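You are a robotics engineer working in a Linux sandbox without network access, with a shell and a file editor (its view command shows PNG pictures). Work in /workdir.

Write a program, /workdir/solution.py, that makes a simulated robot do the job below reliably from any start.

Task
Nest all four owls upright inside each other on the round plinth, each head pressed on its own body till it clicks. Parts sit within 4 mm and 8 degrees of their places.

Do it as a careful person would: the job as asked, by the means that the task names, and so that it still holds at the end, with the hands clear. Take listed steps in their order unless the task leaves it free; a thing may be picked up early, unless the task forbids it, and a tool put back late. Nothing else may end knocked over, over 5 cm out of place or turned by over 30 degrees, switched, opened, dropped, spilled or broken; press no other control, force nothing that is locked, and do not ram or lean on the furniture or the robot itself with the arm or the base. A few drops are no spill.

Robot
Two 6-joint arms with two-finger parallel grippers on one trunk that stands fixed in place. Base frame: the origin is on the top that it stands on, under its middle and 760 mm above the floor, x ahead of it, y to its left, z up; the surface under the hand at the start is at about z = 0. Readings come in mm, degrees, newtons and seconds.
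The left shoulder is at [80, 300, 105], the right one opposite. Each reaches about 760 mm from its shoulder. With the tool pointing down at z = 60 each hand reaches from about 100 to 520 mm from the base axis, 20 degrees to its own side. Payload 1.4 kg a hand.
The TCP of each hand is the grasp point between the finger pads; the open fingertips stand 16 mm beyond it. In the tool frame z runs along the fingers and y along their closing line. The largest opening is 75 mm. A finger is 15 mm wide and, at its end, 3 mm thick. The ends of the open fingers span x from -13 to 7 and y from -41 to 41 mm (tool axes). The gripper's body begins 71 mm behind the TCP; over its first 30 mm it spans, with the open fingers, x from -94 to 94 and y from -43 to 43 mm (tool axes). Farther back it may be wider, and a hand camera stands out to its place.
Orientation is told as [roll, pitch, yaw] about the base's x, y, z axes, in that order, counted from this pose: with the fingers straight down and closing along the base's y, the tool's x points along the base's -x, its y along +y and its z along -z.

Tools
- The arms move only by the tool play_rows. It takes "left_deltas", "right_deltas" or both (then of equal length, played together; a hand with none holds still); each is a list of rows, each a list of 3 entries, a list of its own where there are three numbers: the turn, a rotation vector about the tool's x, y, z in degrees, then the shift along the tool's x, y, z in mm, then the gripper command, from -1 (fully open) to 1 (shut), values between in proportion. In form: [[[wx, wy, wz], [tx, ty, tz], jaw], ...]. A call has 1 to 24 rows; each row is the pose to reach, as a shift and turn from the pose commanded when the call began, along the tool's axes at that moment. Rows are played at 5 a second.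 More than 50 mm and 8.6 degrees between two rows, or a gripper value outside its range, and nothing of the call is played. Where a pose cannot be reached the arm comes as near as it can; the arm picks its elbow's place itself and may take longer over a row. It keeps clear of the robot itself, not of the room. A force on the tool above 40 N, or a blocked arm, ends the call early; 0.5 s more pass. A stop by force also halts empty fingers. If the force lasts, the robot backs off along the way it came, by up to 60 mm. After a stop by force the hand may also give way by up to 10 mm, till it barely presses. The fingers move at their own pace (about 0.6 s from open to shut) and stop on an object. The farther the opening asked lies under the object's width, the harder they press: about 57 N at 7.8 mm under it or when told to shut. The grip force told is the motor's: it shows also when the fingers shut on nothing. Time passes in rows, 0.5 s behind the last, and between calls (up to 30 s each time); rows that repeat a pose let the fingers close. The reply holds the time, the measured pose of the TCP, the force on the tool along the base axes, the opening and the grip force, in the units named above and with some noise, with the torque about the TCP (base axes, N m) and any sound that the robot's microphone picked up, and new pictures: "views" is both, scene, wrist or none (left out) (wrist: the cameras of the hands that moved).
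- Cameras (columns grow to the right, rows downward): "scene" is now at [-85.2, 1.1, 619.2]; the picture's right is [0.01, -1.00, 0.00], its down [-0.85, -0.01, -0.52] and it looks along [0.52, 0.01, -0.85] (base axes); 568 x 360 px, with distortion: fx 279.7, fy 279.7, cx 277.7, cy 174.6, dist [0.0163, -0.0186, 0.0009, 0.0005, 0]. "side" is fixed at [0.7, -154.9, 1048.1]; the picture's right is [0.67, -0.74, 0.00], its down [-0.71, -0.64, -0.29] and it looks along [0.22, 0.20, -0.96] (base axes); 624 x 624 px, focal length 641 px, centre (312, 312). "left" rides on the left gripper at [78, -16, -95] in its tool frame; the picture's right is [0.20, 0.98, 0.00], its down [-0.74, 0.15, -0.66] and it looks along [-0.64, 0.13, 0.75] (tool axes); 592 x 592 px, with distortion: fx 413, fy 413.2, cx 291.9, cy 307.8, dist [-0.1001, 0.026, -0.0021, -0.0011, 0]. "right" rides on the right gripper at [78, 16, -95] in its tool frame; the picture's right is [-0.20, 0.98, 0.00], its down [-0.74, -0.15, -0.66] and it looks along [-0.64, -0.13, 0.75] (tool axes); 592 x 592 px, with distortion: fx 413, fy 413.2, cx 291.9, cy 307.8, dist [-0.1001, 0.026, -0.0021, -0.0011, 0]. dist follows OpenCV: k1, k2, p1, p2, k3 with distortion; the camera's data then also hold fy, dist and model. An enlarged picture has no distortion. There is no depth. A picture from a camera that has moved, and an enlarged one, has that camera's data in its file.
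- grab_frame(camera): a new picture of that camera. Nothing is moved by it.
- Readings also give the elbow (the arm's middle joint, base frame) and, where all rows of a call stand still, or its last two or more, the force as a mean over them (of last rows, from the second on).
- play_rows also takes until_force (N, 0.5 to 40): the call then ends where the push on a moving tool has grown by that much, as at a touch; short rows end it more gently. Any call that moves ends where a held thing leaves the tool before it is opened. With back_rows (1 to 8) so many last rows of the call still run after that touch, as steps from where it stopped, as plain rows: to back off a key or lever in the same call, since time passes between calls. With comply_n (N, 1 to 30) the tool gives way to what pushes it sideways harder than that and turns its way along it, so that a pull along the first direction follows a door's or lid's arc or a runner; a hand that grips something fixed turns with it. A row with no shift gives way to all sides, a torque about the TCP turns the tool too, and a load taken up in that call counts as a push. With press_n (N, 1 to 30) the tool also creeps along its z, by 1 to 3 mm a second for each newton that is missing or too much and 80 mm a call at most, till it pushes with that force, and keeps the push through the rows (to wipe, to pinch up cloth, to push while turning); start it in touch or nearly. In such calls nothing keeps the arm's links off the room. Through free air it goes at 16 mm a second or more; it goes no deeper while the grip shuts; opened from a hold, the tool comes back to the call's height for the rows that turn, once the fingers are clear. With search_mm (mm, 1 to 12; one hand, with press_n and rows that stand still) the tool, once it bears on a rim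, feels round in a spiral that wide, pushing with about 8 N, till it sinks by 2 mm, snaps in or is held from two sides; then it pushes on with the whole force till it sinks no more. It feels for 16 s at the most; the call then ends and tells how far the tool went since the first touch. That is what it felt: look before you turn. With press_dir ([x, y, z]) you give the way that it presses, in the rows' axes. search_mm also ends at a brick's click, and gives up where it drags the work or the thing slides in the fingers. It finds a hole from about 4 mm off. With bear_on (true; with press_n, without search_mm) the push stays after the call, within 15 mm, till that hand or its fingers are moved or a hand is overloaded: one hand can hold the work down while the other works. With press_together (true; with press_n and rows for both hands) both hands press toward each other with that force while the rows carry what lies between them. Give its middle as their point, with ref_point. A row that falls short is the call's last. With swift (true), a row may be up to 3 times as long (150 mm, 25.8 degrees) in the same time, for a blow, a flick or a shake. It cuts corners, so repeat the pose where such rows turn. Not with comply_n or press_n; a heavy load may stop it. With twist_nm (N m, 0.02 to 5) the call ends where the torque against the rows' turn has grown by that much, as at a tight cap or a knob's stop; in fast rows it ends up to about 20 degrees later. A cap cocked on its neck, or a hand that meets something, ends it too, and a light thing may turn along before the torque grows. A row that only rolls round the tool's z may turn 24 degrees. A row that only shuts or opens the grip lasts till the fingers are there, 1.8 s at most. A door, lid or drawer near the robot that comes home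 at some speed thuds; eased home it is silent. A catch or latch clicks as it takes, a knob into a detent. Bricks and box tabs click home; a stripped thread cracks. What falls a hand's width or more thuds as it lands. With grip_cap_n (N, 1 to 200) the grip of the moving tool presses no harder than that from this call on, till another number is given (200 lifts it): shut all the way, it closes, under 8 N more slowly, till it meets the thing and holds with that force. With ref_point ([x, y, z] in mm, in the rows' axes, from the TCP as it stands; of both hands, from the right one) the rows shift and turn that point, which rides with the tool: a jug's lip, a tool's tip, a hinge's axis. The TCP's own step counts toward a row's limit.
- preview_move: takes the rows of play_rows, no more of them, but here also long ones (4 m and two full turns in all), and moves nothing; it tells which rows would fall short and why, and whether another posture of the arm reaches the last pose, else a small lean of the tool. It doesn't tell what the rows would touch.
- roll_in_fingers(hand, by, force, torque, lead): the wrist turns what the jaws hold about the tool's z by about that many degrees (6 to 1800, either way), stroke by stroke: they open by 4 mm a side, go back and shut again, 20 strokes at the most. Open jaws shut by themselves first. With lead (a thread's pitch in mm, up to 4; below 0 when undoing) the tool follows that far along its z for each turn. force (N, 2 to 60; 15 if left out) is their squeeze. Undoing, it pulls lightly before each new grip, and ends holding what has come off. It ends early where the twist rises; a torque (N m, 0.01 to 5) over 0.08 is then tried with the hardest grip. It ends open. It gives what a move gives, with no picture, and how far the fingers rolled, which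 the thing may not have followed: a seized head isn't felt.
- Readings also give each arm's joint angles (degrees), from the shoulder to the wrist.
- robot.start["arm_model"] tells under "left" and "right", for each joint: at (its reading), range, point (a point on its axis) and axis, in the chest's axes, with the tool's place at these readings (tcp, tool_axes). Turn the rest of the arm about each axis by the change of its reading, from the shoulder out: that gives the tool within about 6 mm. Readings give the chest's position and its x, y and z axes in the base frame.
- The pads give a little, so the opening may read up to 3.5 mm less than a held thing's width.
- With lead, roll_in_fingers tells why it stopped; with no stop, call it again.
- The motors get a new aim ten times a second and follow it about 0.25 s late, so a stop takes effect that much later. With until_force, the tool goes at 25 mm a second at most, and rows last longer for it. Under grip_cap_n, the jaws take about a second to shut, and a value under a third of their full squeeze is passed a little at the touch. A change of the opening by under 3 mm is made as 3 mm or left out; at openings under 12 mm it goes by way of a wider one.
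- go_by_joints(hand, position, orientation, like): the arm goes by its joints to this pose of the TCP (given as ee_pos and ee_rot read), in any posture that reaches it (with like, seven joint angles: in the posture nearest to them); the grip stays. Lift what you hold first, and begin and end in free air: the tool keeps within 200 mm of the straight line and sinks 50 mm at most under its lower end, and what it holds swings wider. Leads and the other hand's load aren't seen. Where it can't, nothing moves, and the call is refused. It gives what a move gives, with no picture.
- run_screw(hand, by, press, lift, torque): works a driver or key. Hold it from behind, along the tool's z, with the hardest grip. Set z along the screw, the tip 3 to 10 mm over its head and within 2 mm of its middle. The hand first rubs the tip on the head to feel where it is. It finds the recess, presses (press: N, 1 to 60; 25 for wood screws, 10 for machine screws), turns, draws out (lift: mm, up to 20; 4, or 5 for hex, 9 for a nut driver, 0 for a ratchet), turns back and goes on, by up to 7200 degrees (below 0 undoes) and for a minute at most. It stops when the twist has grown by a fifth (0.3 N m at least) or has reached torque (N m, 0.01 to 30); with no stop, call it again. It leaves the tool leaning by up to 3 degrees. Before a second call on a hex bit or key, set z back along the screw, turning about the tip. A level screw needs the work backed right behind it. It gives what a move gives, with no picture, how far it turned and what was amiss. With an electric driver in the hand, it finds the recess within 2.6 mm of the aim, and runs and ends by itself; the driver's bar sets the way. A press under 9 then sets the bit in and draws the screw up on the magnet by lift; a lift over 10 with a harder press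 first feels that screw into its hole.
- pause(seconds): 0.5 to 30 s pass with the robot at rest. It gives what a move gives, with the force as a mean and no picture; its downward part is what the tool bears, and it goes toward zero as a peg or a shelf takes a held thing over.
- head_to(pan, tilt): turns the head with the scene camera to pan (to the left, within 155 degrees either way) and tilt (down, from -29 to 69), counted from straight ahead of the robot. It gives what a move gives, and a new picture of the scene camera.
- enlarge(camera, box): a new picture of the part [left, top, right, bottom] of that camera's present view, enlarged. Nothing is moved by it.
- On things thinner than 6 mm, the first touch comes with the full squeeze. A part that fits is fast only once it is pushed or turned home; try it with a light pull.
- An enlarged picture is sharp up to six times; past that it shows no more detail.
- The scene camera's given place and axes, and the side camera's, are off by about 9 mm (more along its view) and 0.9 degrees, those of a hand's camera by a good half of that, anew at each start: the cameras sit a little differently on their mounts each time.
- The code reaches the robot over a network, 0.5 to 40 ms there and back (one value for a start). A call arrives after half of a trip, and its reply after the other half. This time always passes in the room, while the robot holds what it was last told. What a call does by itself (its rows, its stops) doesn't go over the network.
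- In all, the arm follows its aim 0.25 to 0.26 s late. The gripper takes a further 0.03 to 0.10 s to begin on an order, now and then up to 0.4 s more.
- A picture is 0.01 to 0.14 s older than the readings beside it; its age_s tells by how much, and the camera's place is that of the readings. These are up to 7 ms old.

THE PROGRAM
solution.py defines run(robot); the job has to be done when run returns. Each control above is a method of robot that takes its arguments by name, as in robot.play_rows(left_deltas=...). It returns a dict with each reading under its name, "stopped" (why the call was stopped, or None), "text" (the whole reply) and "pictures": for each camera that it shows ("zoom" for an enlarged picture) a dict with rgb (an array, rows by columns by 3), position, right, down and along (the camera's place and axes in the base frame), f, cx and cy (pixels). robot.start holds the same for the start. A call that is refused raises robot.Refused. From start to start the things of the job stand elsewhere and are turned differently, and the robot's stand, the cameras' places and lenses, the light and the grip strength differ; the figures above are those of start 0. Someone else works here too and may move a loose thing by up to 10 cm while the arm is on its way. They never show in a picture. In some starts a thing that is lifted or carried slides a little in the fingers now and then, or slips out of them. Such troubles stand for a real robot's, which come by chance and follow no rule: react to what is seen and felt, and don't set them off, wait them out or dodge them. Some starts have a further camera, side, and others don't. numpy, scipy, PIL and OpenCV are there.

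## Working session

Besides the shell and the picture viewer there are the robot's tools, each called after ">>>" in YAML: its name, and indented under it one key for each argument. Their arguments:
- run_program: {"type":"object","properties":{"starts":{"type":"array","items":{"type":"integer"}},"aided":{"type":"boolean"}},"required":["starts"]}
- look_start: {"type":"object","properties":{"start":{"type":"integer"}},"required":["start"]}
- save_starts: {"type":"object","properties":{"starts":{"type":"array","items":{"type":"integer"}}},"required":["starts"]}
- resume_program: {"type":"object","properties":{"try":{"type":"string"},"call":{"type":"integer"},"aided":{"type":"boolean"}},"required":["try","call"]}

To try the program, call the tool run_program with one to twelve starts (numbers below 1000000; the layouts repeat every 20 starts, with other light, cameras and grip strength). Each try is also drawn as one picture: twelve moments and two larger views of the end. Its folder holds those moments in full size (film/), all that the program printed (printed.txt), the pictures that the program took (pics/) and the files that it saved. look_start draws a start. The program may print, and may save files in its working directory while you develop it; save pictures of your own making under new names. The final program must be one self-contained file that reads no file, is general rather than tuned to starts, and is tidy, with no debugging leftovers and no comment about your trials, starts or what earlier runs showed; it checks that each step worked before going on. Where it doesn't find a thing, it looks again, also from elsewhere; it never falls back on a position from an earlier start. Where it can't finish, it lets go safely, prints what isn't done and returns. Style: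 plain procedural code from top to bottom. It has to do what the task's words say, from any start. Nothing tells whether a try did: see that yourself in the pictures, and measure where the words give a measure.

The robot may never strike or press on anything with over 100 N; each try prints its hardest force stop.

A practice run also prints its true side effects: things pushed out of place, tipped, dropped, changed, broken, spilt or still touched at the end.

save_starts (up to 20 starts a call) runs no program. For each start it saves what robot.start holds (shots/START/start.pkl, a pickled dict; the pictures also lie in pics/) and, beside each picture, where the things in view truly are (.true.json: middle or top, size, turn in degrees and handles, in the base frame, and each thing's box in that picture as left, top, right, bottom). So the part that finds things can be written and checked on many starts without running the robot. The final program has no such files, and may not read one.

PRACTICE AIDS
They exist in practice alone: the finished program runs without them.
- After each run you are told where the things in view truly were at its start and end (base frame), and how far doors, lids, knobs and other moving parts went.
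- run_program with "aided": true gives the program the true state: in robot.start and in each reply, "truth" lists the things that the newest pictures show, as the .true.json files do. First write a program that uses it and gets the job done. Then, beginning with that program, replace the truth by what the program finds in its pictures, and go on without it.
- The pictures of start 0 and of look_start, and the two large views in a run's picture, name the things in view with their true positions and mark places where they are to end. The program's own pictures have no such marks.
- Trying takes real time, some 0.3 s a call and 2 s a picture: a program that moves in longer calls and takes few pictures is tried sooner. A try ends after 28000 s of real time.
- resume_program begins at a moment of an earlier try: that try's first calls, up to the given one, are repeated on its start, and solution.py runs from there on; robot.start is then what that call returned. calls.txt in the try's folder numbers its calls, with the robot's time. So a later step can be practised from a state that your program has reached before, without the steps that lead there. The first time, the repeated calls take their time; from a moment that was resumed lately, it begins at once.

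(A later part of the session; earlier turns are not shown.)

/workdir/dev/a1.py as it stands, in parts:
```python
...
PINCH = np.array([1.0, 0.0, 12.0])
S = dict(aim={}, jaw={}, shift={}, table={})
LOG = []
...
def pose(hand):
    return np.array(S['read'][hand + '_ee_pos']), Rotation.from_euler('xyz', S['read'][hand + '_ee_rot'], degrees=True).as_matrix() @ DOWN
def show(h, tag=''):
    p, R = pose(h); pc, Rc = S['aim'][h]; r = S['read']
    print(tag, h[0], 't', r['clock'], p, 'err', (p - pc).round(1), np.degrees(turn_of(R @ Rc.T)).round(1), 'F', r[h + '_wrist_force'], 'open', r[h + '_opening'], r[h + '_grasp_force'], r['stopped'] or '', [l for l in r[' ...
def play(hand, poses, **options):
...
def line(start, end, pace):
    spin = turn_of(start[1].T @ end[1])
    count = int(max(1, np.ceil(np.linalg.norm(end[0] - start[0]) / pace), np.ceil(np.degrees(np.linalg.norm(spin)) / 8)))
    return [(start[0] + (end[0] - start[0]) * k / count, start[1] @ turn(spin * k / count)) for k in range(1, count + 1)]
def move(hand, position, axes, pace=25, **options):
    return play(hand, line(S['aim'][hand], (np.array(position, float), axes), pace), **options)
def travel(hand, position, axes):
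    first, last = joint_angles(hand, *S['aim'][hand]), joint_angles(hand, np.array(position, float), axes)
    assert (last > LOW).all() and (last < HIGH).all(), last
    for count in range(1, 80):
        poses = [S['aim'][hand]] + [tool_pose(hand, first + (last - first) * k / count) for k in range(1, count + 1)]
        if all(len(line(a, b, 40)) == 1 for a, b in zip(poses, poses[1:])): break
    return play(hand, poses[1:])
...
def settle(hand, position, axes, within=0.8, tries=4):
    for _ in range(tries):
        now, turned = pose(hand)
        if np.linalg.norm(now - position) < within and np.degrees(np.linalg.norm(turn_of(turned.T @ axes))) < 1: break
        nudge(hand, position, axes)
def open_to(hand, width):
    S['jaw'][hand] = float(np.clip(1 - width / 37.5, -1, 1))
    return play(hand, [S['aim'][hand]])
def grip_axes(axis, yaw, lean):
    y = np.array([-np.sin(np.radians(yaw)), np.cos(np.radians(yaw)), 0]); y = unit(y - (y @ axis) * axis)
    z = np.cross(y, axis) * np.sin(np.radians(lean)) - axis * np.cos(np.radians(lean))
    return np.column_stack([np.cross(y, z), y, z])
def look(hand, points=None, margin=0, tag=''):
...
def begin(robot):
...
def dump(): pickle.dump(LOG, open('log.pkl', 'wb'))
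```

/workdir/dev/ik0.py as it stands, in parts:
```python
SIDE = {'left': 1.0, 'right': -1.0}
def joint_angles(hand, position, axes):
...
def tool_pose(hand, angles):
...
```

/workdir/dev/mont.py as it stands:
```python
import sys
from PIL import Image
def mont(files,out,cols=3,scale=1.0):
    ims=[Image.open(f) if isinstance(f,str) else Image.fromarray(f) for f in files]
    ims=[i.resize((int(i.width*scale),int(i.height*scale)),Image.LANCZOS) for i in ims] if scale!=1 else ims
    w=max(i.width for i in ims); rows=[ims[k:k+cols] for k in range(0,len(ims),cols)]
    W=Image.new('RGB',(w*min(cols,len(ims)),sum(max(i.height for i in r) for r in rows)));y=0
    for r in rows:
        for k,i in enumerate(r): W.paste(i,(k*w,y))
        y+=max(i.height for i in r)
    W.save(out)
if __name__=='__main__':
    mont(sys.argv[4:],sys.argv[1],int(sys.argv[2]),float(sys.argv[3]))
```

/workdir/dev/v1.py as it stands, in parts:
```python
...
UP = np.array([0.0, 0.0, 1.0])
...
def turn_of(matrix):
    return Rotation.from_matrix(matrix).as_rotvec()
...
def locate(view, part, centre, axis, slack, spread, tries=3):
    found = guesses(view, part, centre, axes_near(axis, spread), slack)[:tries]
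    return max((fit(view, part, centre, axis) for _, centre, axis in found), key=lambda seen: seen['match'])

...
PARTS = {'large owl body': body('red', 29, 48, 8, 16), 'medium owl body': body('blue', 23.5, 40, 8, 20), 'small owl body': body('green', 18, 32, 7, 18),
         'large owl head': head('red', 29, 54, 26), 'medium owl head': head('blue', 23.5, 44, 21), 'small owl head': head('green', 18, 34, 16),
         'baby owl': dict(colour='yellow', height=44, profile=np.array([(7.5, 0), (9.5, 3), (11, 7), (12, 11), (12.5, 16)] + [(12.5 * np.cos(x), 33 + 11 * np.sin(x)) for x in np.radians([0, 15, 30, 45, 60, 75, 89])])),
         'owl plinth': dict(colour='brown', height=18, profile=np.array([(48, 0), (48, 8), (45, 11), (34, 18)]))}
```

```bash
cd /workdir/dev; cat > j2.py <<'EOF'
import pickle,numpy as np
exec(open('v1.py').read());exec(open('ik0.py').read())
L=pickle.load(open('../runs/007_start0/log.pkl','rb'))
out=pickle.load(open('/tmp/w/j.pkl','rb'))
mv=[r for t,r in L if t=='move']
T=[];E=[]
for (h,qc0,q0,qs,q1,F),r in zip(out,mv):
    p,R=tool_pose(h,q1);J=[]
    for j in range(6):
        a,b=tool_pose(h,q1+np.eye(6)[j]*0.01);J.append(np.r_[(a-p)/1000,turn_of(b@R.T)]/np.radians(0.01))
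    T.append(np.array(J)@np.r_[F,r[h+'_wrist_torque']]);E.append(qs[-1]-q1)
T=np.array(T);E=np.array(E)
for j in range(6):
    c=np.polyfit(E[:,j],T[:,j],1);print(j+1,c.round(3),np.std(T[:,j]-np.polyval(c,E[:,j])).round(3),np.std(T[:,j]).round(3),E[:,j].mean().round(2),E[:,j].std().round(2))
print(mv[10]['text'])
ims=[r['pictures']['zoom']['rgb'] for t,r in L if t in('small owl body held','large owl body held','medium owl body held')]
from mont import mont
mont(ims,'/tmp/a.png',3,1.1)
EOF
python j2.py
```

```text
1 [-0.214 -0.008] 0.187 0.194 -0.04 0.24
2 [-0.277 -0.064] 0.524 0.543 0.17 0.52
3 [-0.865 -0.019] 0.492 0.754 0.06 0.66
4 [0.098 0.035] 0.426 0.429 -0.08 0.56
5 [-0.082 -0.005] 0.1 0.105 -0.03 0.42
6 [-0.07  -0.002] 0.034 0.039 -0.06 0.27
clock: 14.3
left_ee_pos: [249.3, 300.3, 263.5]
left_ee_rot: [0.2, -44.8, 0.1]
left_wrist_force: [0.3, 0.0, 1.4]
left_wrist_torque: [-0.03, 0.01, 0.02]
left_opening: 75.2
left_grasp_force: 0.1
left_joint angles: [0.2, -39.4, 0.0, 105.0, 69.5, 90.4, 0.2]
left_elbow: [-87.1, 301.1, 308.9]
right_ee_pos: [343.0, -242.3, 113.5]
right_ee_rot: [-3.9, -13.2, 14.2]
right_wrist_force: [-1.0, -0.1, -1.3]
right_wrist_torque: [0.03, -0.02, 0.04]
right_opening: 57.2
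right_grasp_force: 26.9
right_joint angles: [13.8, 1.0, 0.0, 105.4, 60.3, 93.8, -0.4]
right_elbow: [84.1, -294.1, 369.1]
right joints allow a turn about the tool's z of: [120.0, -120.0]
chest position: [0.1, -0.0, 105.0]
chest axes: [[1.0, 0.0, 0.0], [0.0, 1.0, 0.0], [0.0, 0.0, 1.0]]
head pan, tilt: [0.8, 58.7]
```

View /tmp/a.png

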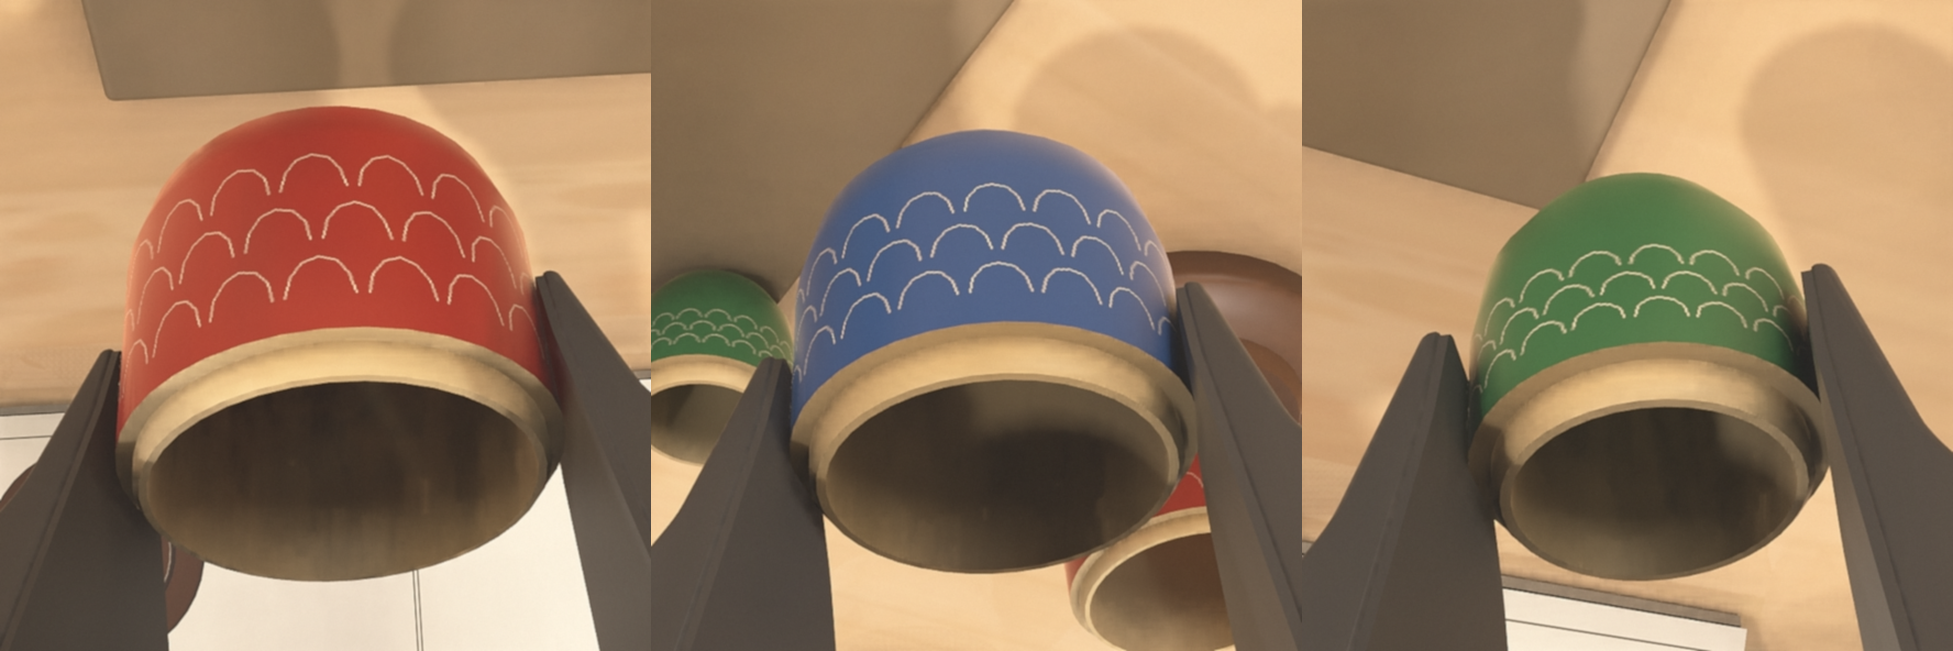

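```bash
cd /workdir/dev; cat > j3.py <<'EOF'
import pickle,numpy as np
exec(open('v1.py').read());exec(open('ik0.py').read())
L=pickle.load(open('../runs/007_start0/log.pkl','rb'))
out=pickle.load(open('/tmp/w/j.pkl','rb'))
mv=[r for t,r in L if t=='move']
D=[]
for (h,qc0,q0,qs,q1,F),r in zip(out,mv):
    p,R=tool_pose(h,q1);J=[]
    for j in range(6):
        a,b=tool_pose(h,q1+np.eye(6)[j]*0.01);J.append(np.r_[(a-p)/1000,turn_of(b@R.T)]/np.radians(0.01))
    D.append((np.array(J),qs[-1]-q1,np.array(F),np.array(r[h+'_wrist_torque'])))
for name,f in [('pos',lambda J:np.linalg.pinv(J[:,:3]))]+[('full%g'%l,(lambda l:lambda J:(np.linalg.inv(J.T@J+l*np.eye(6))@J.T)[:3])(l)) for l in (0,1e-4,1e-3,3e-3,1e-2,3e-2)]:
    A=np.concatenate([f(J)*e for J,e,F,T in D]);b=np.concatenate([F for J,e,F,T in D])
    k=np.linalg.lstsq(A,b,rcond=None)[0];print(name,k.round(3),np.std(b-A@k).round(2),np.std(b).round(2))
for J,e,F,T in D[-16:-3]: print(e.round(2),F,T,(J@np.r_[F,T]).round(2))
EOF
python j3.py
```

```text
pos [-0.168 -0.528 -1.275 -0.194 -0.199 -1.417] 1.05 1.44
full0 [-0.087 -0.348 -0.336 -0.142  0.167 -0.175] 1.01 1.44
full0.0001 [-0.088 -0.351 -0.339 -0.143  0.168 -0.175] 1.01 1.44
full0.001 [-0.1   -0.375 -0.363 -0.147  0.173 -0.171] 1.0 1.44
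full0.003 [-0.123 -0.421 -0.414 -0.156  0.185 -0.167] 1.0 1.44
full0.01 [-0.178 -0.543 -0.578 -0.188  0.219 -0.165] 0.99 1.44
full0.03 [-0.286 -0.781 -1.007 -0.272  0.299 -0.183] 0.99 1.44
[-0.51  0.56 -0.44 -0.08 -0.34 -0.59] [-0.8  1.  -0.8] [0.03 0.   0.05] [-0.05  0.29  0.55  0.36  0.03  0.04]
[-0.44  0.46 -0.22 -0.3  -0.21 -0.59] [-0.9  1.3 -0.5] [0.05 0.01 0.02] [-0.07  0.2   0.56  0.44  0.05  0.  ]
[-0.48  0.42  0.82 -0.39 -0.24 -0.62] [ 0.9 -1.2  2.7] [0.   0.05 0.03] [-0.01 -0.93 -1.11 -0.44 -0.03  0.04]
[-0.17  0.52  1.16 -0.63 -0.17 -0.43] [ 1.  -0.1  4.7] [0.01 0.06 0.01] [-0.29 -1.67 -1.49 -0.31  0.09 -0.01]
[ 0.01  0.94  1.12 -0.51 -0.21 -0.26] [ 0.7 -0.9  3.7] [-0.01  0.05 -0.01] [ 0.02 -1.32 -1.33 -0.41 -0.04  0.01]
[-0.09  1.08  1.39 -0.73 -0.85 -0.35] [ 2.  -0.4  6.1] [0.05 0.07 0.02] [-0.52 -2.14 -2.09 -0.56  0.23 -0.04]
[ 0.3   0.43  1.02 -0.4  -1.11  0.01] [0.6 0.6 2.1] [ 0.06 -0.01 -0.02] [-0.31 -0.73 -0.55 -0.02  0.19 -0.08]
[ 0.31  0.45  0.37  0.03 -1.01  0.02] [1.2 0.  0.8] [ 0.04 -0.05  0.05] [-0.4  -0.29 -0.43 -0.22  0.23 -0.02]
[ 0.28  0.54  0.39 -0.08 -1.02 -0.01] [ 0.4 -0.6  2.2] [ 0.08 -0.02 -0.02] [ 0.05 -0.76 -0.77 -0.21  0.05 -0.04]
[ 0.27  0.55  0.44 -0.03 -0.98  0.08] [0.1 0.9 1.6] [ 0.07 -0.01  0.02] [-0.27 -0.54 -0.26  0.14  0.17 -0.03]
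[ 0.26  0.5   0.66 -0.11 -0.99  0.07] [0.9 0.9 1.1] [ 0.05 -0.02  0.  ] [-0.49 -0.38 -0.26  0.01  0.26 -0.07]
[ 0.2   0.58  0.49  0.38 -1.01  0.02] [0.7 0.1 1.2] [ 0.03 -0.02  0.  ] [-0.23 -0.44 -0.44 -0.13  0.14 -0.04]
[ 0.24  0.49  0.9   0.46 -1.09  0.05] [1.2 0.1 1.4] [ 0.02 -0.01  0.02] [-0.4  -0.52 -0.58 -0.22  0.2  -0.03]
```

```bash
cd /workdir/dev; cat > e6.py <<'EOF'
GRIP = {'large owl body': 32, 'medium owl body': 28, 'small owl body': 22, 'baby owl': 29, 'small owl head': 17, 'medium owl head': 20, 'large owl head': 22}
def azimuth(hand, p): return np.degrees(np.arctan2(p[1] - 300 * SIDE[hand], p[0] - 60))
def park(hand): travel(hand, [250, 300 * SIDE[hand], 260], grip_axes(UP, 0, 45))
def run(robot):
    try: job(robot)
    finally: dump()
def job(robot):
    begin(robot)
    T = {t['name']: np.array(t['centre']) for t in robot.start['truth']}
    plinth = np.array([300, 10, 9.]); lean = 18
    for hand in SIDE: park(hand)
    hand = 'right'; yaw = azimuth(hand, plinth); seen = dict(centre=plinth, axis=UP)
    for lean_, d, z in ((-10, 0, 90), (10, 0, 70), (30, 20, 55), (45, 50, 45)):
        axes = grip_axes(UP, yaw, lean_); p = plinth + UP * z - d * np.array([np.cos(np.radians(yaw)), np.sin(np.radians(yaw)), 0])
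        travel(hand, p, axes); view = look(hand, [seen['centre']], 75, 'plinth')
        seen = locate(view, PARTS['owl plinth'], seen['centre'], UP, 30, 0); look(hand, [seen['centre']], 55, 'plinth')
    travel(hand, [250, -100, 160], grip_axes(UP, 45, 18))
    spot = np.array([215, 0, 0.]); axes = grip_axes(UP, azimuth(hand, spot), 18)
    S['jaw'][hand] = 1; travel(hand, spot + UP * 60, axes); move(hand, spot + UP * 10, axes, 5)
    q = joint_angles(hand, *pose(hand)); rng = np.random.default_rng(0)
    for k in range(24):
        lag = np.array([0, 1, 0.8, 0.2, 0, 0]) * (1 + k % 12 * 0.4) + rng.normal(0, 1, 6) * [0.3, 0.5, 0.4, 0.5, 1.0, 1.0] * (k > 11)
        play(hand, [tool_pose(hand, q + lag)] * 3)
        LOG[-1][1]['cmd'] = q + lag; show(hand, 'press')
    move(hand, spot + UP * 150, axes); park(hand)
    for name in GRIP:
        part = PARTS[name]; hand = 'left' if 'head' in name else 'right'; other = 'right' if hand == 'left' else 'left'; R = part['profile'][:, 0].max(); H = part['height']
        print('=====', name)
        seen = dict(centre=T[name], axis=UP); yaw = azimuth(hand, T[name])
        S['jaw'][hand] = float(np.clip(1 - (2 * R + 20) / 37.5, -1, 1))
        for stage, back in enumerate((75, 35, 0)):
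            axes = grip_axes(seen['axis'], yaw, lean)
            target = seen['centre'] + seen['axis'] * (GRIP[name] - H / 2 + back) - axes @ PINCH
            if stage == 0: travel(hand, target + UP * 40, axes); move(hand, target, axes)
            else: settle(hand, target, axes, 1.0 if stage == 2 else 3)
            if stage == 2: break
            view = look(hand, [seen['centre']], H * 0.75 + (25, 10, 8)[stage], name)
            seen = locate(view, part, seen['centre'], seen['axis'], (30, 10, 5)[stage], (30, 0, 0)[stage])
        S['jaw'][hand] = 1; play(hand, [S['aim'][hand]], grip_cap_n=30); show(hand, 'grip')
        home = S['aim'][hand]
        move(hand, home[0] + UP * 90, home[1])
        look(hand, [pose(hand)[0] + pose(hand)[1] @ PINCH - UP * (GRIP[name] - H / 2)], H * 0.75 + 8, name + ' held')
        place = np.array([290, -30 * SIDE[other], 150.]); axes = grip_axes(UP, azimuth(hand, place) + 20 * SIDE[hand], 18)
        travel(hand, place, axes)
        centre = pose(hand)[0] + axes @ PINCH - UP * (GRIP[name] - H / 2)
        for k, (pitch, lift) in enumerate(((50, 0), (62, -45)) if 'body' not in name else ((50, 0),)):
            eye = grip_axes(UP, azimuth(other, centre), pitch); sight = np.array([np.cos(np.radians(azimuth(other, centre))), np.sin(np.radians(azimuth(other, centre))), 0])
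            travel(other, centre - sight * 215 + UP * lift - eye @ [78, 0, -95], eye)
            if k == 1: travel(hand, place, grip_axes(UP, azimuth(hand, place) + 60 * SIDE[hand], 45)); centre = pose(hand)[0] + pose(hand)[1] @ PINCH - UP * (GRIP[name] - H / 2)
            view = look(other, [centre], 70, name + ' wide')
            s = locate(view, part, centre, UP, 35, 45)
            look(other, [s['centre']], H * 0.65 + 5, name + ' side')
        park(other)
        travel(hand, home[0] + UP * 90, home[1]); move(hand, *home); open_to(hand, 2 * R + 12); move(hand, home[0] + UP * 100, home[1])
        if name == 'baby owl': park(hand)
EOF
cat v1.py ik0.py a1.py e6.py > ../solution.py; cd ..; python -c "import solution"
```

```text
(no output)
```

>>> run_program:
  starts: [0]
  aided: true

```text
start 0: the program crashed; ended at 5 s after 2 calls; force stops 0; side effects: none; picture: runs/008_start0/film.png
truly, at the start (base frame, mm): large owl body middle [348.0, -235.0, 32.0], turned -105.0 degrees; medium owl body middle [228.0, -101.0, 28.0], turned 88.0 degrees; small owl body middle [326.0, -101.0, 24.0], turned 38.0 degrees; baby owl middle [280.0, -195.0, 30.0], turned 149.0 degrees; large owl head middle [257.0, 287.0, 34.0], turned -105.0 degrees; medium owl head middle [282.0, 110.0, 26.0], turned -64.0 degrees; small owl head middle [202.0, 154.0, 25.0], turned -10.0 degrees; milk jug middle [445.0, 405.0, 50.0], turned -170.0 degrees; owl body board middle [300.0, -185.0, 4.0], turned -90.0 degrees; teapot lid middle [599.0, 283.0, 129.0], turned 110.0 degrees; leaflet middle [585.0, -210.0, 133.0], turned -90.0 degrees; teapot middle [600.0, 280.0, 59.0], turned 110.0 degrees; owl head board middle [223.0, 213.0, 4.0], turned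 -83.0 degrees; poetry book middle [350.0, -510.0, 33.0], turned 85.0 degrees; travel book middle [350.0, -510.0, 12.0], turned 98.0 degrees; sugar bowl lid middle [530.0, 80.0, 76.0], turned 90.0 degrees
truly, at the end (base frame, mm): large owl body middle [348.0, -235.0, 32.0], turned -105.0 degrees; medium owl body middle [228.0, -101.0, 28.0], turned 88.0 degrees; small owl body middle [326.0, -101.0, 24.0], turned 38.0 degrees; baby owl middle [280.0, -195.0, 30.0], turned 149.0 degrees; large owl head middle [257.0, 287.0, 34.0], turned -105.0 degrees; medium owl head middle [282.0, 110.0, 26.0], turned -64.0 degrees; small owl head middle [202.0, 154.0, 25.0], turned -10.0 degrees; owl head board middle [223.0, 213.0, 4.0], turned -83.0 degrees; owl body board middle [300.0, -185.0, 4.0], turned -90.0 degrees; milk jug middle [445.0, 405.0, 50.0], turned -170.0 degrees; poetry book middle [350.0, -510.0, 33.0], turned 85.0 degrees; travel book middle [350.0, -510.0, 12.0], turned 98.0 degrees; water jug middle [290.0, 620.0, 105.0], turned 110.0 degrees; teapot lid middle [599.0, 283.0, 129.0], turned 110.0 degrees; kettle lid middle [534.0, 546.0, 215.0], turned to -0.0 degrees (shut 0.0, open 82.0); owl plinth middle [300.0, 10.0, 9.0], turned -90.0 degrees
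truly, parts that move: kettle lid turns from 0 (shut) to 82 (open) degrees: -0 at the start, -0 to -0 on the way, -0 at the end
left [-11.41856979   0.86508121  15.47481219] 0.851063829787234
right [-3.82257378 -0.3037678  -2.00532635] 0.989247311827957
Traceback (most recent call last):
  File "solution.py", line 371, in run
    try: job(robot)
         ~~~^^^^^^^
  File "solution.py", line 381, in job
    travel(hand, p, axes); view = look(hand, [seen['centre']], 75, 'plinth')
    ~~~~~~^^^^^^^^^^^^^^^
  File "solution.py", line 317, in travel
    assert (last > LOW).all() and (last < HIGH).all(), last
           ^^^^^^^^^^^^^^^^^^^^^^^^^^^^^^^^^^^^^^^^^^
AssertionError: [ 5.22531946e+01  5.43768398e+01  3.34479491e+01  1.02175211e+02
  9.00000000e+01 -2.82192897e-15]
```

```bash
cd /workdir/dev; cat > dry.py <<'EOF'
import sys,pickle,numpy as np,os
L=pickle.load(open('/workdir/runs/007_start0/log.pkl','rb'))
src=open('/workdir/solution.py').read()
os.chdir('/tmp/w')
G={};exec(src,G);G['dump']=lambda:None;G['keep']=lambda *a:None;G['look']=lambda *a,**k:None
G['locate']=lambda v,p,c,a,*r,**k:dict(centre=c,axis=a,match=1);G['show']=lambda *a:None
class Fake:
    start=L[0][1];r={k:v for k,v in start.items() if k!='pictures'}
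    def play_rows(s,**k):
        h='left' if 'left_deltas' in k else 'right';rows=k[h+'_deltas'];p,R=G['pose'](h)
        for x in rows:
            a,b=p+R@np.array(x[1]),R@G['turn'](np.radians(x[0]));q=G['joint_angles'](h,a,b)
            if (q<G['LOW']).any() or (q>G['HIGH']).any() or np.linalg.norm(G['tool_pose'](h,q)[0]-a)>0.5: print('OUT',h,a.round(),q.round())
        s.r=dict(s.r);s.r[h+'_ee_pos']=a;s.r[h+'_ee_rot']=G['Rotation'].from_matrix(b@G['DOWN']).as_euler('xyz',degrees=True);return s.r
G['run'](Fake())
EOF
sed -i 's/((-10, 0, 90), (10, 0, 70)/((-5, 60, 90), (10, 0, 70)/' e6.py; cat v1.py ik0.py a1.py e6.py > ../solution.py; python dry.py
```

```text
left [-11.41856979   0.86508121  15.47481219] 0.851063829787234
right [-3.82257378 -0.3037678  -2.00532635] 0.989247311827957
===== large owl body
===== medium owl body
===== small owl body
===== baby owl
===== small owl head
===== medium owl head
===== large owl head
```

```bash
cd /workdir/dev; sed -i 's/(30, 20, 55), (45, 50, 45)/(30, 20, 60), (45, 60, 65)/' e6.py; cat v1.py ik0.py a1.py e6.py > ../solution.py; python dry.py | grep -c OUT
```

```text
0
```

>>> run_program:
  starts: [0]
  aided: true

```text
start 0: the program crashed; ended at 29 s after 30 calls; force stops 0; side effects: none; picture: runs/009_start0/film.png
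truly, at the start (base frame, mm): large owl body middle [348.0, -235.0, 32.0], turned -105.0 degrees; medium owl body middle [228.0, -101.0, 28.0], turned 88.0 degrees; small owl body middle [326.0, -101.0, 24.0], turned 38.0 degrees; baby owl middle [280.0, -195.0, 30.0], turned 149.0 degrees; large owl head middle [257.0, 287.0, 34.0], turned -105.0 degrees; medium owl head middle [282.0, 110.0, 26.0], turned -64.0 degrees; small owl head middle [202.0, 154.0, 25.0], turned -10.0 degrees; milk jug middle [445.0, 405.0, 50.0], turned -170.0 degrees; owl body board middle [300.0, -185.0, 4.0], turned -90.0 degrees; teapot lid middle [599.0, 283.0, 129.0], turned 110.0 degrees; leaflet middle [585.0, -210.0, 133.0], turned -90.0 degrees; teapot middle [600.0, 280.0, 59.0], turned 110.0 degrees; owl head board middle [223.0, 213.0, 4.0], turned -83.0 degrees; poetry book middle [350.0, -510.0, 33.0], turned 85.0 degrees; travel book middle [350.0, -510.0, 12.0], turned 98.0 degrees; sugar bowl lid middle [530.0, 80.0, 76.0], turned 90.0 degrees
truly, at the end (base frame, mm): large owl body middle [348.0, -235.0, 32.0], turned -105.0 degrees; medium owl body middle [228.0, -101.0, 28.0], turned 88.0 degrees; small owl body middle [326.0, -101.0, 24.0], turned 38.0 degrees; baby owl middle [280.0, -195.0, 30.0], turned 149.0 degrees; large owl head middle [257.0, 287.0, 34.0], turned -105.0 degrees; medium owl head middle [282.0, 110.0, 26.0], turned -64.0 degrees; small owl head middle [202.0, 154.0, 25.0], turned -10.0 degrees; owl plinth middle [300.0, 10.0, 9.0], turned -90.0 degrees; owl head board middle [223.0, 213.0, 4.0], turned -83.0 degrees; owl body board middle [300.0, -185.0, 4.0], turned -90.0 degrees; milk jug middle [445.0, 405.0, 50.0], turned -170.0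 degrees; sugar bowl middle [530.0, 80.0, 33.0], turned 90.0 degrees; sugar bowl lid middle [530.0, 80.0, 76.0], turned 90.0 degrees; water jug middle [290.0, 620.0, 105.0], turned 110.0 degrees; teapot lid middle [599.0, 283.0, 129.0], turned 110.0 degrees; kettle lid middle [534.0, 546.0, 215.0], turned to -0.0 degrees (shut 0.0, open 82.0)
truly, parts that move: kettle lid turns from 0 (shut) to 82 (open) degrees: -0 at the start, -0 to -0 on the way, -0 at the end
left [-11.41856979   0.86508121  15.47481219] 0.851063829787234
right [-3.82257378 -0.3037678  -2.00532635] 0.989247311827957
press r t 16.9 [216.5   1.   15.1] err [3.6 6.3 9. ] [ 1.7 -1.  -0. ] F [1.0, -0.1, 4.4] open 0.0 43.9  []
press r t 18.0 [216.4   1.   15.1] err [ 4.9  9.  12.6] [ 2.4 -1.3  0.1] F [-0.2, -1.5, 5.4] open 0.0 44.1  []
press r t 19.1 [216.   1.  15.] err [ 5.9 11.7 16. ] [ 3.  -1.8  0.1] F [0.4, -1.0, 7.9] open 0.0 43.8  []
press r t 20.2 [216.4   0.8  14.9] err [ 7.7 14.3 19.4] [ 3.7 -2.1  0.1] F [0.1, -1.3, 10.5] open 0.0 43.5  []
press r t 21.3 [216.    0.8  14.8] err [ 8.8 17.1 22.8] [ 4.4 -2.5  0.1] F [-0.2, -3.0, 11.5] open 0.0 43.4  []
press r t 22.4 [216.2   0.4  14.5] err [10.5 19.6 25.8] [ 5.2 -2.9  0.1] F [-0.2, -1.3, 14.3] open 0.0 43.9  []
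press r t 23.5 [216.    0.4  14.4] err [11.8 22.4 29.1] [ 5.8 -3.3  0.1] F [-0.4, -3.3, 14.5] open 0.0 43.9  []
press r t 24.6 [215.7   0.5  14.4] err [13.  25.5 32.3] [ 6.5 -3.7  0.2] F [-0.3, -3.6, 16.8] open 0.0 44.8  []
press r t 25.7 [2.159e+02 2.000e-01 1.420e+01] err [14.7 28.1 35.3] [ 7.3 -4.1  0.1] F [0.7, -3.1, 18.9] open 0.0 44.4  []
press r t 26.8 [ 2.163e+02 -1.000e-01  1.410e+01] err [16.6 30.8 38.4] [ 8.  -4.3  0.2] F [-0.7, -2.6, 19.6] open 0.0 43.8  []
press r t 27.9 [2.157e+02 1.000e-01 1.410e+01] err [17.6 34.  41.5] [ 8.8 -4.7  0.3] F [-0.2, -3.8, 22.8] open 0.0 43.5  []
press r t 29.0 [2.154e+02 1.000e-01 1.350e+01] err [18.9 37.1 43.9] [ 9.5 -5.1  0.4] F [-0.9, -4.0, 23.0] open 0.0 43.5  []
Traceback (most recent call last):
  File "solution.py", line 371, in run
    try: job(robot)
         ~~~^^^^^^^
  File "solution.py", line 389, in job
    play(hand, [tool_pose(hand, q + lag)] * 3)
    ~~~~^^^^^^^^^^^^^^^^^^^^^^^^^^^^^^^^^^^^^^
  File "solution.py", line 304, in play
    reply = note(S['robot'].play_rows(**{hand + '_deltas': rows}, **options), 'move')
                 ~~~~~~~~~~~~~~~~~~~~^^^^^^^^^^^^^^^^^^^^^^^^^^^^^^^^^^^^^^^
Refused: row 1 steps farther than a row can; nothing moved
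```

```bash
cd /workdir/dev; python - <<'EOF'
s=open('e6.py').read()
s=s.replace("for k in range(24):","for k in range(12, 32):").replace("(1 + k % 12 * 0.4)","(1.5 + (k - 12) * 0.25)")
s=s.replace("play(hand, [tool_pose(hand, q + lag)] * 3)","play(hand, line(S['aim'][hand], tool_pose(hand, q + lag), 20) + [tool_pose(hand, q + lag)] * 3)")
s=s.replace("    move(hand, spot + UP * 150, axes); park(hand)","    move(hand, spot + UP * 10, axes); move(hand, spot + UP * 150, axes); park(hand)")
open('e6.py','w').write(s)
EOF
cat v1.py ik0.py a1.py e6.py > ../solution.py; python dry.py | grep -c OUT
```

```text
0
```

>>> run_program:
  starts: [0]
  aided: true

```text
start 0: the program ran to its end; ended at 214 s after 208 calls; force stops 0; side effects: none; picture: runs/010_start0/film.png
truly, at the start (base frame, mm): large owl body middle [348.0, -235.0, 32.0], turned -105.0 degrees; medium owl body middle [228.0, -101.0, 28.0], turned 88.0 degrees; small owl body middle [326.0, -101.0, 24.0], turned 38.0 degrees; baby owl middle [280.0, -195.0, 30.0], turned 149.0 degrees; large owl head middle [257.0, 287.0, 34.0], turned -105.0 degrees; medium owl head middle [282.0, 110.0, 26.0], turned -64.0 degrees; small owl head middle [202.0, 154.0, 25.0], turned -10.0 degrees; milk jug middle [445.0, 405.0, 50.0], turned -170.0 degrees; owl body board middle [300.0, -185.0, 4.0], turned -90.0 degrees; teapot lid middle [599.0, 283.0, 129.0], turned 110.0 degrees; leaflet middle [585.0, -210.0, 133.0], turned -90.0 degrees; teapot middle [600.0, 280.0, 59.0], turned 110.0 degrees; owl head board middle [223.0, 213.0, 4.0], turned -83.0 degrees; poetry book middle [350.0, -510.0, 33.0], turned 85.0 degrees; travel book middle [350.0, -510.0, 12.0], turned 98.0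 degrees; sugar bowl lid middle [530.0, 80.0, 76.0], turned 90.0 degrees
truly, at the end (base frame, mm): large owl body middle [345.0, -239.0, 32.0], turned -105.0 degrees; medium owl body middle [232.0, -99.0, 28.0], turned 89.0 degrees; small owl body middle [326.0, -101.0, 24.0], turned 34.0 degrees; baby owl middle [281.0, -197.0, 30.0], turned 149.0 degrees; large owl head middle [259.0, 286.0, 33.0], turned -104.0 degrees; medium owl head middle [282.0, 112.0, 26.0], turned -63.0 degrees; small owl head middle [203.0, 157.0, 25.0], turned -11.0 degrees; owl head board middle [223.0, 213.0, 4.0], turned -83.0 degrees; milk jug middle [445.0, 405.0, 50.0], turned -170.0 degrees; owl body board middle [300.0, -185.0, 4.0], turned -90.0 degrees; owl plinth middle [300.0, 10.0, 9.0], turned -90.0 degrees; water jug middle [290.0, 620.0, 105.0], turned 110.0 degrees; poetry book middle [350.0, -510.0, 33.0], turned 85.0 degrees; teapot lid middle [599.0, 283.0, 129.0], turned 110.0 degrees; travel book middle [350.0, -510.0, 12.0], turned 98.0 degrees; sugar bowl lid middle [530.0, 80.0, 76.0], turned 90.0 degrees
7  []
press r t 24.7 [215.    1.4  14.5] err [15.1 22.5 26.8] [ 5.4 -3.9  0.5] F [2.2, -0.4, 15.2] open 0.0 43.5  []
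press r t 26.0 [215.4   1.4  14.6] err [10.7 22.5 30.4] [ 6.2 -2.4  0.2] F [-0.2, -1.4, 16.7] open 0.0 43.6  []
press r t 27.4 [214.7   1.6  14.5] err [14.  21.8 33.9] [ 6.1 -3.5 -0.7] F [0.3, -3.2, 17.3] open 0.0 43.8  []
press r t 28.7 [216.    0.7  14.2] err [15.4 26.8 33.4] [ 6.8 -4.3 -0.4] F [-0.1, -0.4, 16.3] open 0.0 44.1  []
press r t 30.0 [216.    0.6  14.1] err [13.6 29.1 33.3] [ 7.6 -3.4  0.2] F [-0.7, -1.0, 17.3] open 0.0 43.8  []
press r t 31.3 [214.8   1.1  14.3] err [15.9 25.9 40.1] [ 7.7 -3.9 -0. ] F [0.0, -3.7, 20.2] open 0.0 44.0  []
press r t 32.6 [214.7   1.   14.1] err [19.2 29.6 38.8] [ 7.8 -4.8  0.2] F [-0.4, -4.3, 20.6] open 0.0 43.8  []
press r t 33.9 [215.    0.9  12.6] err [17.1 33.3 43.3] [ 8.5 -4.4 -0.5] F [-2.0, -3.7, 23.1] open 0.0 43.8  []
press r t 35.2 [215.3   0.7  14. ] err [21.  37.6 43.6] [ 9.3 -5.4  0.5] F [0.4, -1.3, 21.5] open 0.0 43.9  []
press r t 36.5 [214.8   0.4  11.6] err [17.1 34.8 44.2] [ 9.1 -4.2 -0.2] F [-1.7, -4.9, 25.6] open 0.0 43.9  []
press r t 37.8 [215.5   1.1  14. ] err [15.8 31.7 42. ] [ 8.4 -3.6 -0.2] F [-1.4, -3.3, 24.4] open 0.0 43.6  []
press r t 39.1 [214.8   0.6  12.9] err [21.1 36.9 44.7] [ 9.2 -5.2 -0.8] F [0.9, -3.1, 24.7] open 0.0 44.0  []
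press r t 40.4 [216.2  -1.1  10.7] err [19.1 40.3 45.7] [10.4 -5.1 -0.4] F [-2.0, -4.1, 24.1] open 0.0 43.7  []
press r t 41.7 [214.3  -2.3   9.5] err [22.9 44.6 46.1] [11.4 -5.1 -0.1] F [-0.4, -2.7, 25.4] open 0.0 43.6  []
===== large owl body
grip r t 54.8 [ 345.3 -242.2   44.7] err [0.6 0.1 2.6] [-0.  -0.2  0. ] F [-0.2, -0.8, 0.1] open 57.2 27.2  []
===== medium owl body
grip r t 77.7 [ 235.5 -117.    42.9] err [-0.5 -0.6  0.4] [ 0.1 -0.1 -0.1] F [-1.1, -0.7, -0.4] open 46.0 26.9  []
===== small owl body
grip r t 98.2 [ 326.4 -116.2   39. ] err [ 0.4 -0.1  1.1] [ 0.2 -0.4  0. ] F [0.0, -0.3, 0.0] open 34.4 27.9  []
===== baby owl
grip r t 119.0 [ 279.9 -206.1   42.4] err [-0.2 -0.5 -1.7] [ 0.2 -0.  -0.3] F [-0.2, -0.4, 0.0] open 22.8 26.5  []
===== small owl head
grip l t 146.7 [201.  149.   38.8] err [ 0.9 -0.4 -0.4] [-0.1 -0.2  0.1] F [-0.2, -0.1, -0.4] open 34.4 27.6  []
===== medium owl head
grip l t 170.9 [283.9 106.   35.9] err [1.3 1.4 3.9] [ 0.1 -0.4  0.1] F [-0.6, -0.4, 0.2] open 45.2 27.6  []
===== large owl head
grip l t 196.4 [255.6 288.5  36.9] err [-2.8  0.8 -0.3] [ 0.1  0.2 -0.1] F [-0.2, 0.0, -0.3] open 56.4 26.6  []
```

```bash
cd /workdir/dev; cat > j4.py <<'EOF'
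import pickle,numpy as np
exec(open('v1.py').read());exec(open('ik0.py').read());exec(open('a1.py').read())
L=pickle.load(open('../runs/010_start0/log.pkl','rb'))
T=[];E=[];h='right'
for t,r in L:
    if 'cmd' in r:
        S['read']=r;q1=joint_angles(h,*pose(h));p,R=tool_pose(h,q1);J=[]
        for j in range(6):
            a,b=tool_pose(h,q1+np.eye(6)[j]*0.01);J.append(np.r_[(a-p)/1000,turn_of(b@R.T)]/np.radians(0.01))
        T.append(np.array(J)@np.r_[r[h+'_wrist_force'],r[h+'_wrist_torque']]);E.append(r['cmd']-q1);print(E[-1].round(2),T[-1].round(2))
T=np.array(T);E=np.array(E)
for j in range(6):
    c=np.polyfit(E[:,j],T[:,j],1);print(j+1,c.round(3),np.std(T[:,j]-np.polyval(c,E[:,j])).round(3),np.std(T[:,j]).round(3))
from mont import mont
ims=[cv2.resize(r['pictures']['zoom']['rgb'],(400,400)) for t,r in L if t.endswith('side')]+[cv2.resize(r['pictures']['zoom']['rgb'],(400,400)) for t,r in L if t=='plinth'][1::2]
mont(ims,'/tmp/a.png',5,1)
EOF
python j4.py
```

```text
[ 0.08  1.42  1.42  0.31 -0.52  0.4 ] [-0.48 -1.66 -1.1   0.03  0.25 -0.07]
[ 0.22  2.13  1.22 -0.49 -0.58  0.17] [-0.61 -2.43 -1.27  0.35  0.29 -0.09]
[-0.23  1.74  1.2  -0.11  0.08 -0.25] [-0.04 -1.87 -0.95  0.24  0.   -0.  ]
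[ 0.28  2.65  1.79  0.91 -0.08  0.31] [-0.27 -2.93 -1.98  0.1   0.11 -0.02]
[ 0.39  2.46  1.69 -0.06  0.12  0.14] [-0.3  -3.65 -2.21  0.25  0.15 -0.05]
[0.04 2.48 2.23 0.59 0.6  0.31] [ 0.16 -3.65 -2.54 -0.02 -0.09 -0.01]
[ 0.01  2.78  2.77  1.06 -0.8   0.76] [-0.69 -4.96 -4.26 -0.71  0.31 -0.12]
[0.25 3.6  2.61 0.41 0.81 0.3 ] [-0.06 -5.2  -3.9  -0.23  0.03 -0.11]
[ 0.29  4.14  2.8   0.06 -0.43 -0.34] [-0.6  -5.31 -3.63  0.04  0.25 -0.05]
[-0.13  3.94  2.93  1.14 -0.77 -0.33] [-0.04 -5.19 -4.16 -0.48 -0.02  0.02]
[0.03 3.9  2.93 1.43 0.54 0.09] [ 0.09 -5.43 -4.17 -0.35 -0.1  -0.01]
[0.44 5.36 2.8  0.45 0.14 0.37] [-0.56 -6.17 -4.21  0.05  0.22 -0.07]
[ 0.26  4.72  3.3   1.13 -0.57  0.61] [-0.53 -6.28 -4.13  0.14  0.25 -0.08]
[ 0.01  5.26  3.92  0.38 -0.1  -0.53] [-0.   -6.99 -4.54  0.28 -0.05  0.05]
[-0.03  5.13  4.2   1.37 -0.31  0.6 ] [-0.28 -6.79 -5.3  -0.49  0.09 -0.06]
[ 0.11  5.48  3.9   0.57  0.46 -0.21] [-0.24 -7.75 -4.91  0.37  0.06 -0.03]
[ 0.25  5.09  3.73  0.36  0.63 -0.15] [-0.07 -7.5  -5.18  0.02 -0.01 -0.02]
[ 0.13  5.31  4.24  1.03 -0.5  -0.54] [-0.78 -7.7  -5.7  -0.32  0.26 -0.03]
[-0.14  6.01  3.7   1.92  0.26 -0.62] [-0.08 -7.33 -4.76  0.21 -0.07  0.06]
[0.35 5.79 4.29 2.37 0.69 0.06] [-0.27 -7.84 -5.72 -0.25  0.08 -0.05]
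1 [-0.613 -0.202] 0.246 0.27
2 [-1.334 -0.035] 0.518 1.98
3 [-1.431  0.397] 0.369 1.485
4 [-0.226  0.13 ] 0.259 0.302
5 [-0.17   0.098] 0.103 0.135
6 [-0.087 -0.032] 0.031 0.046
```

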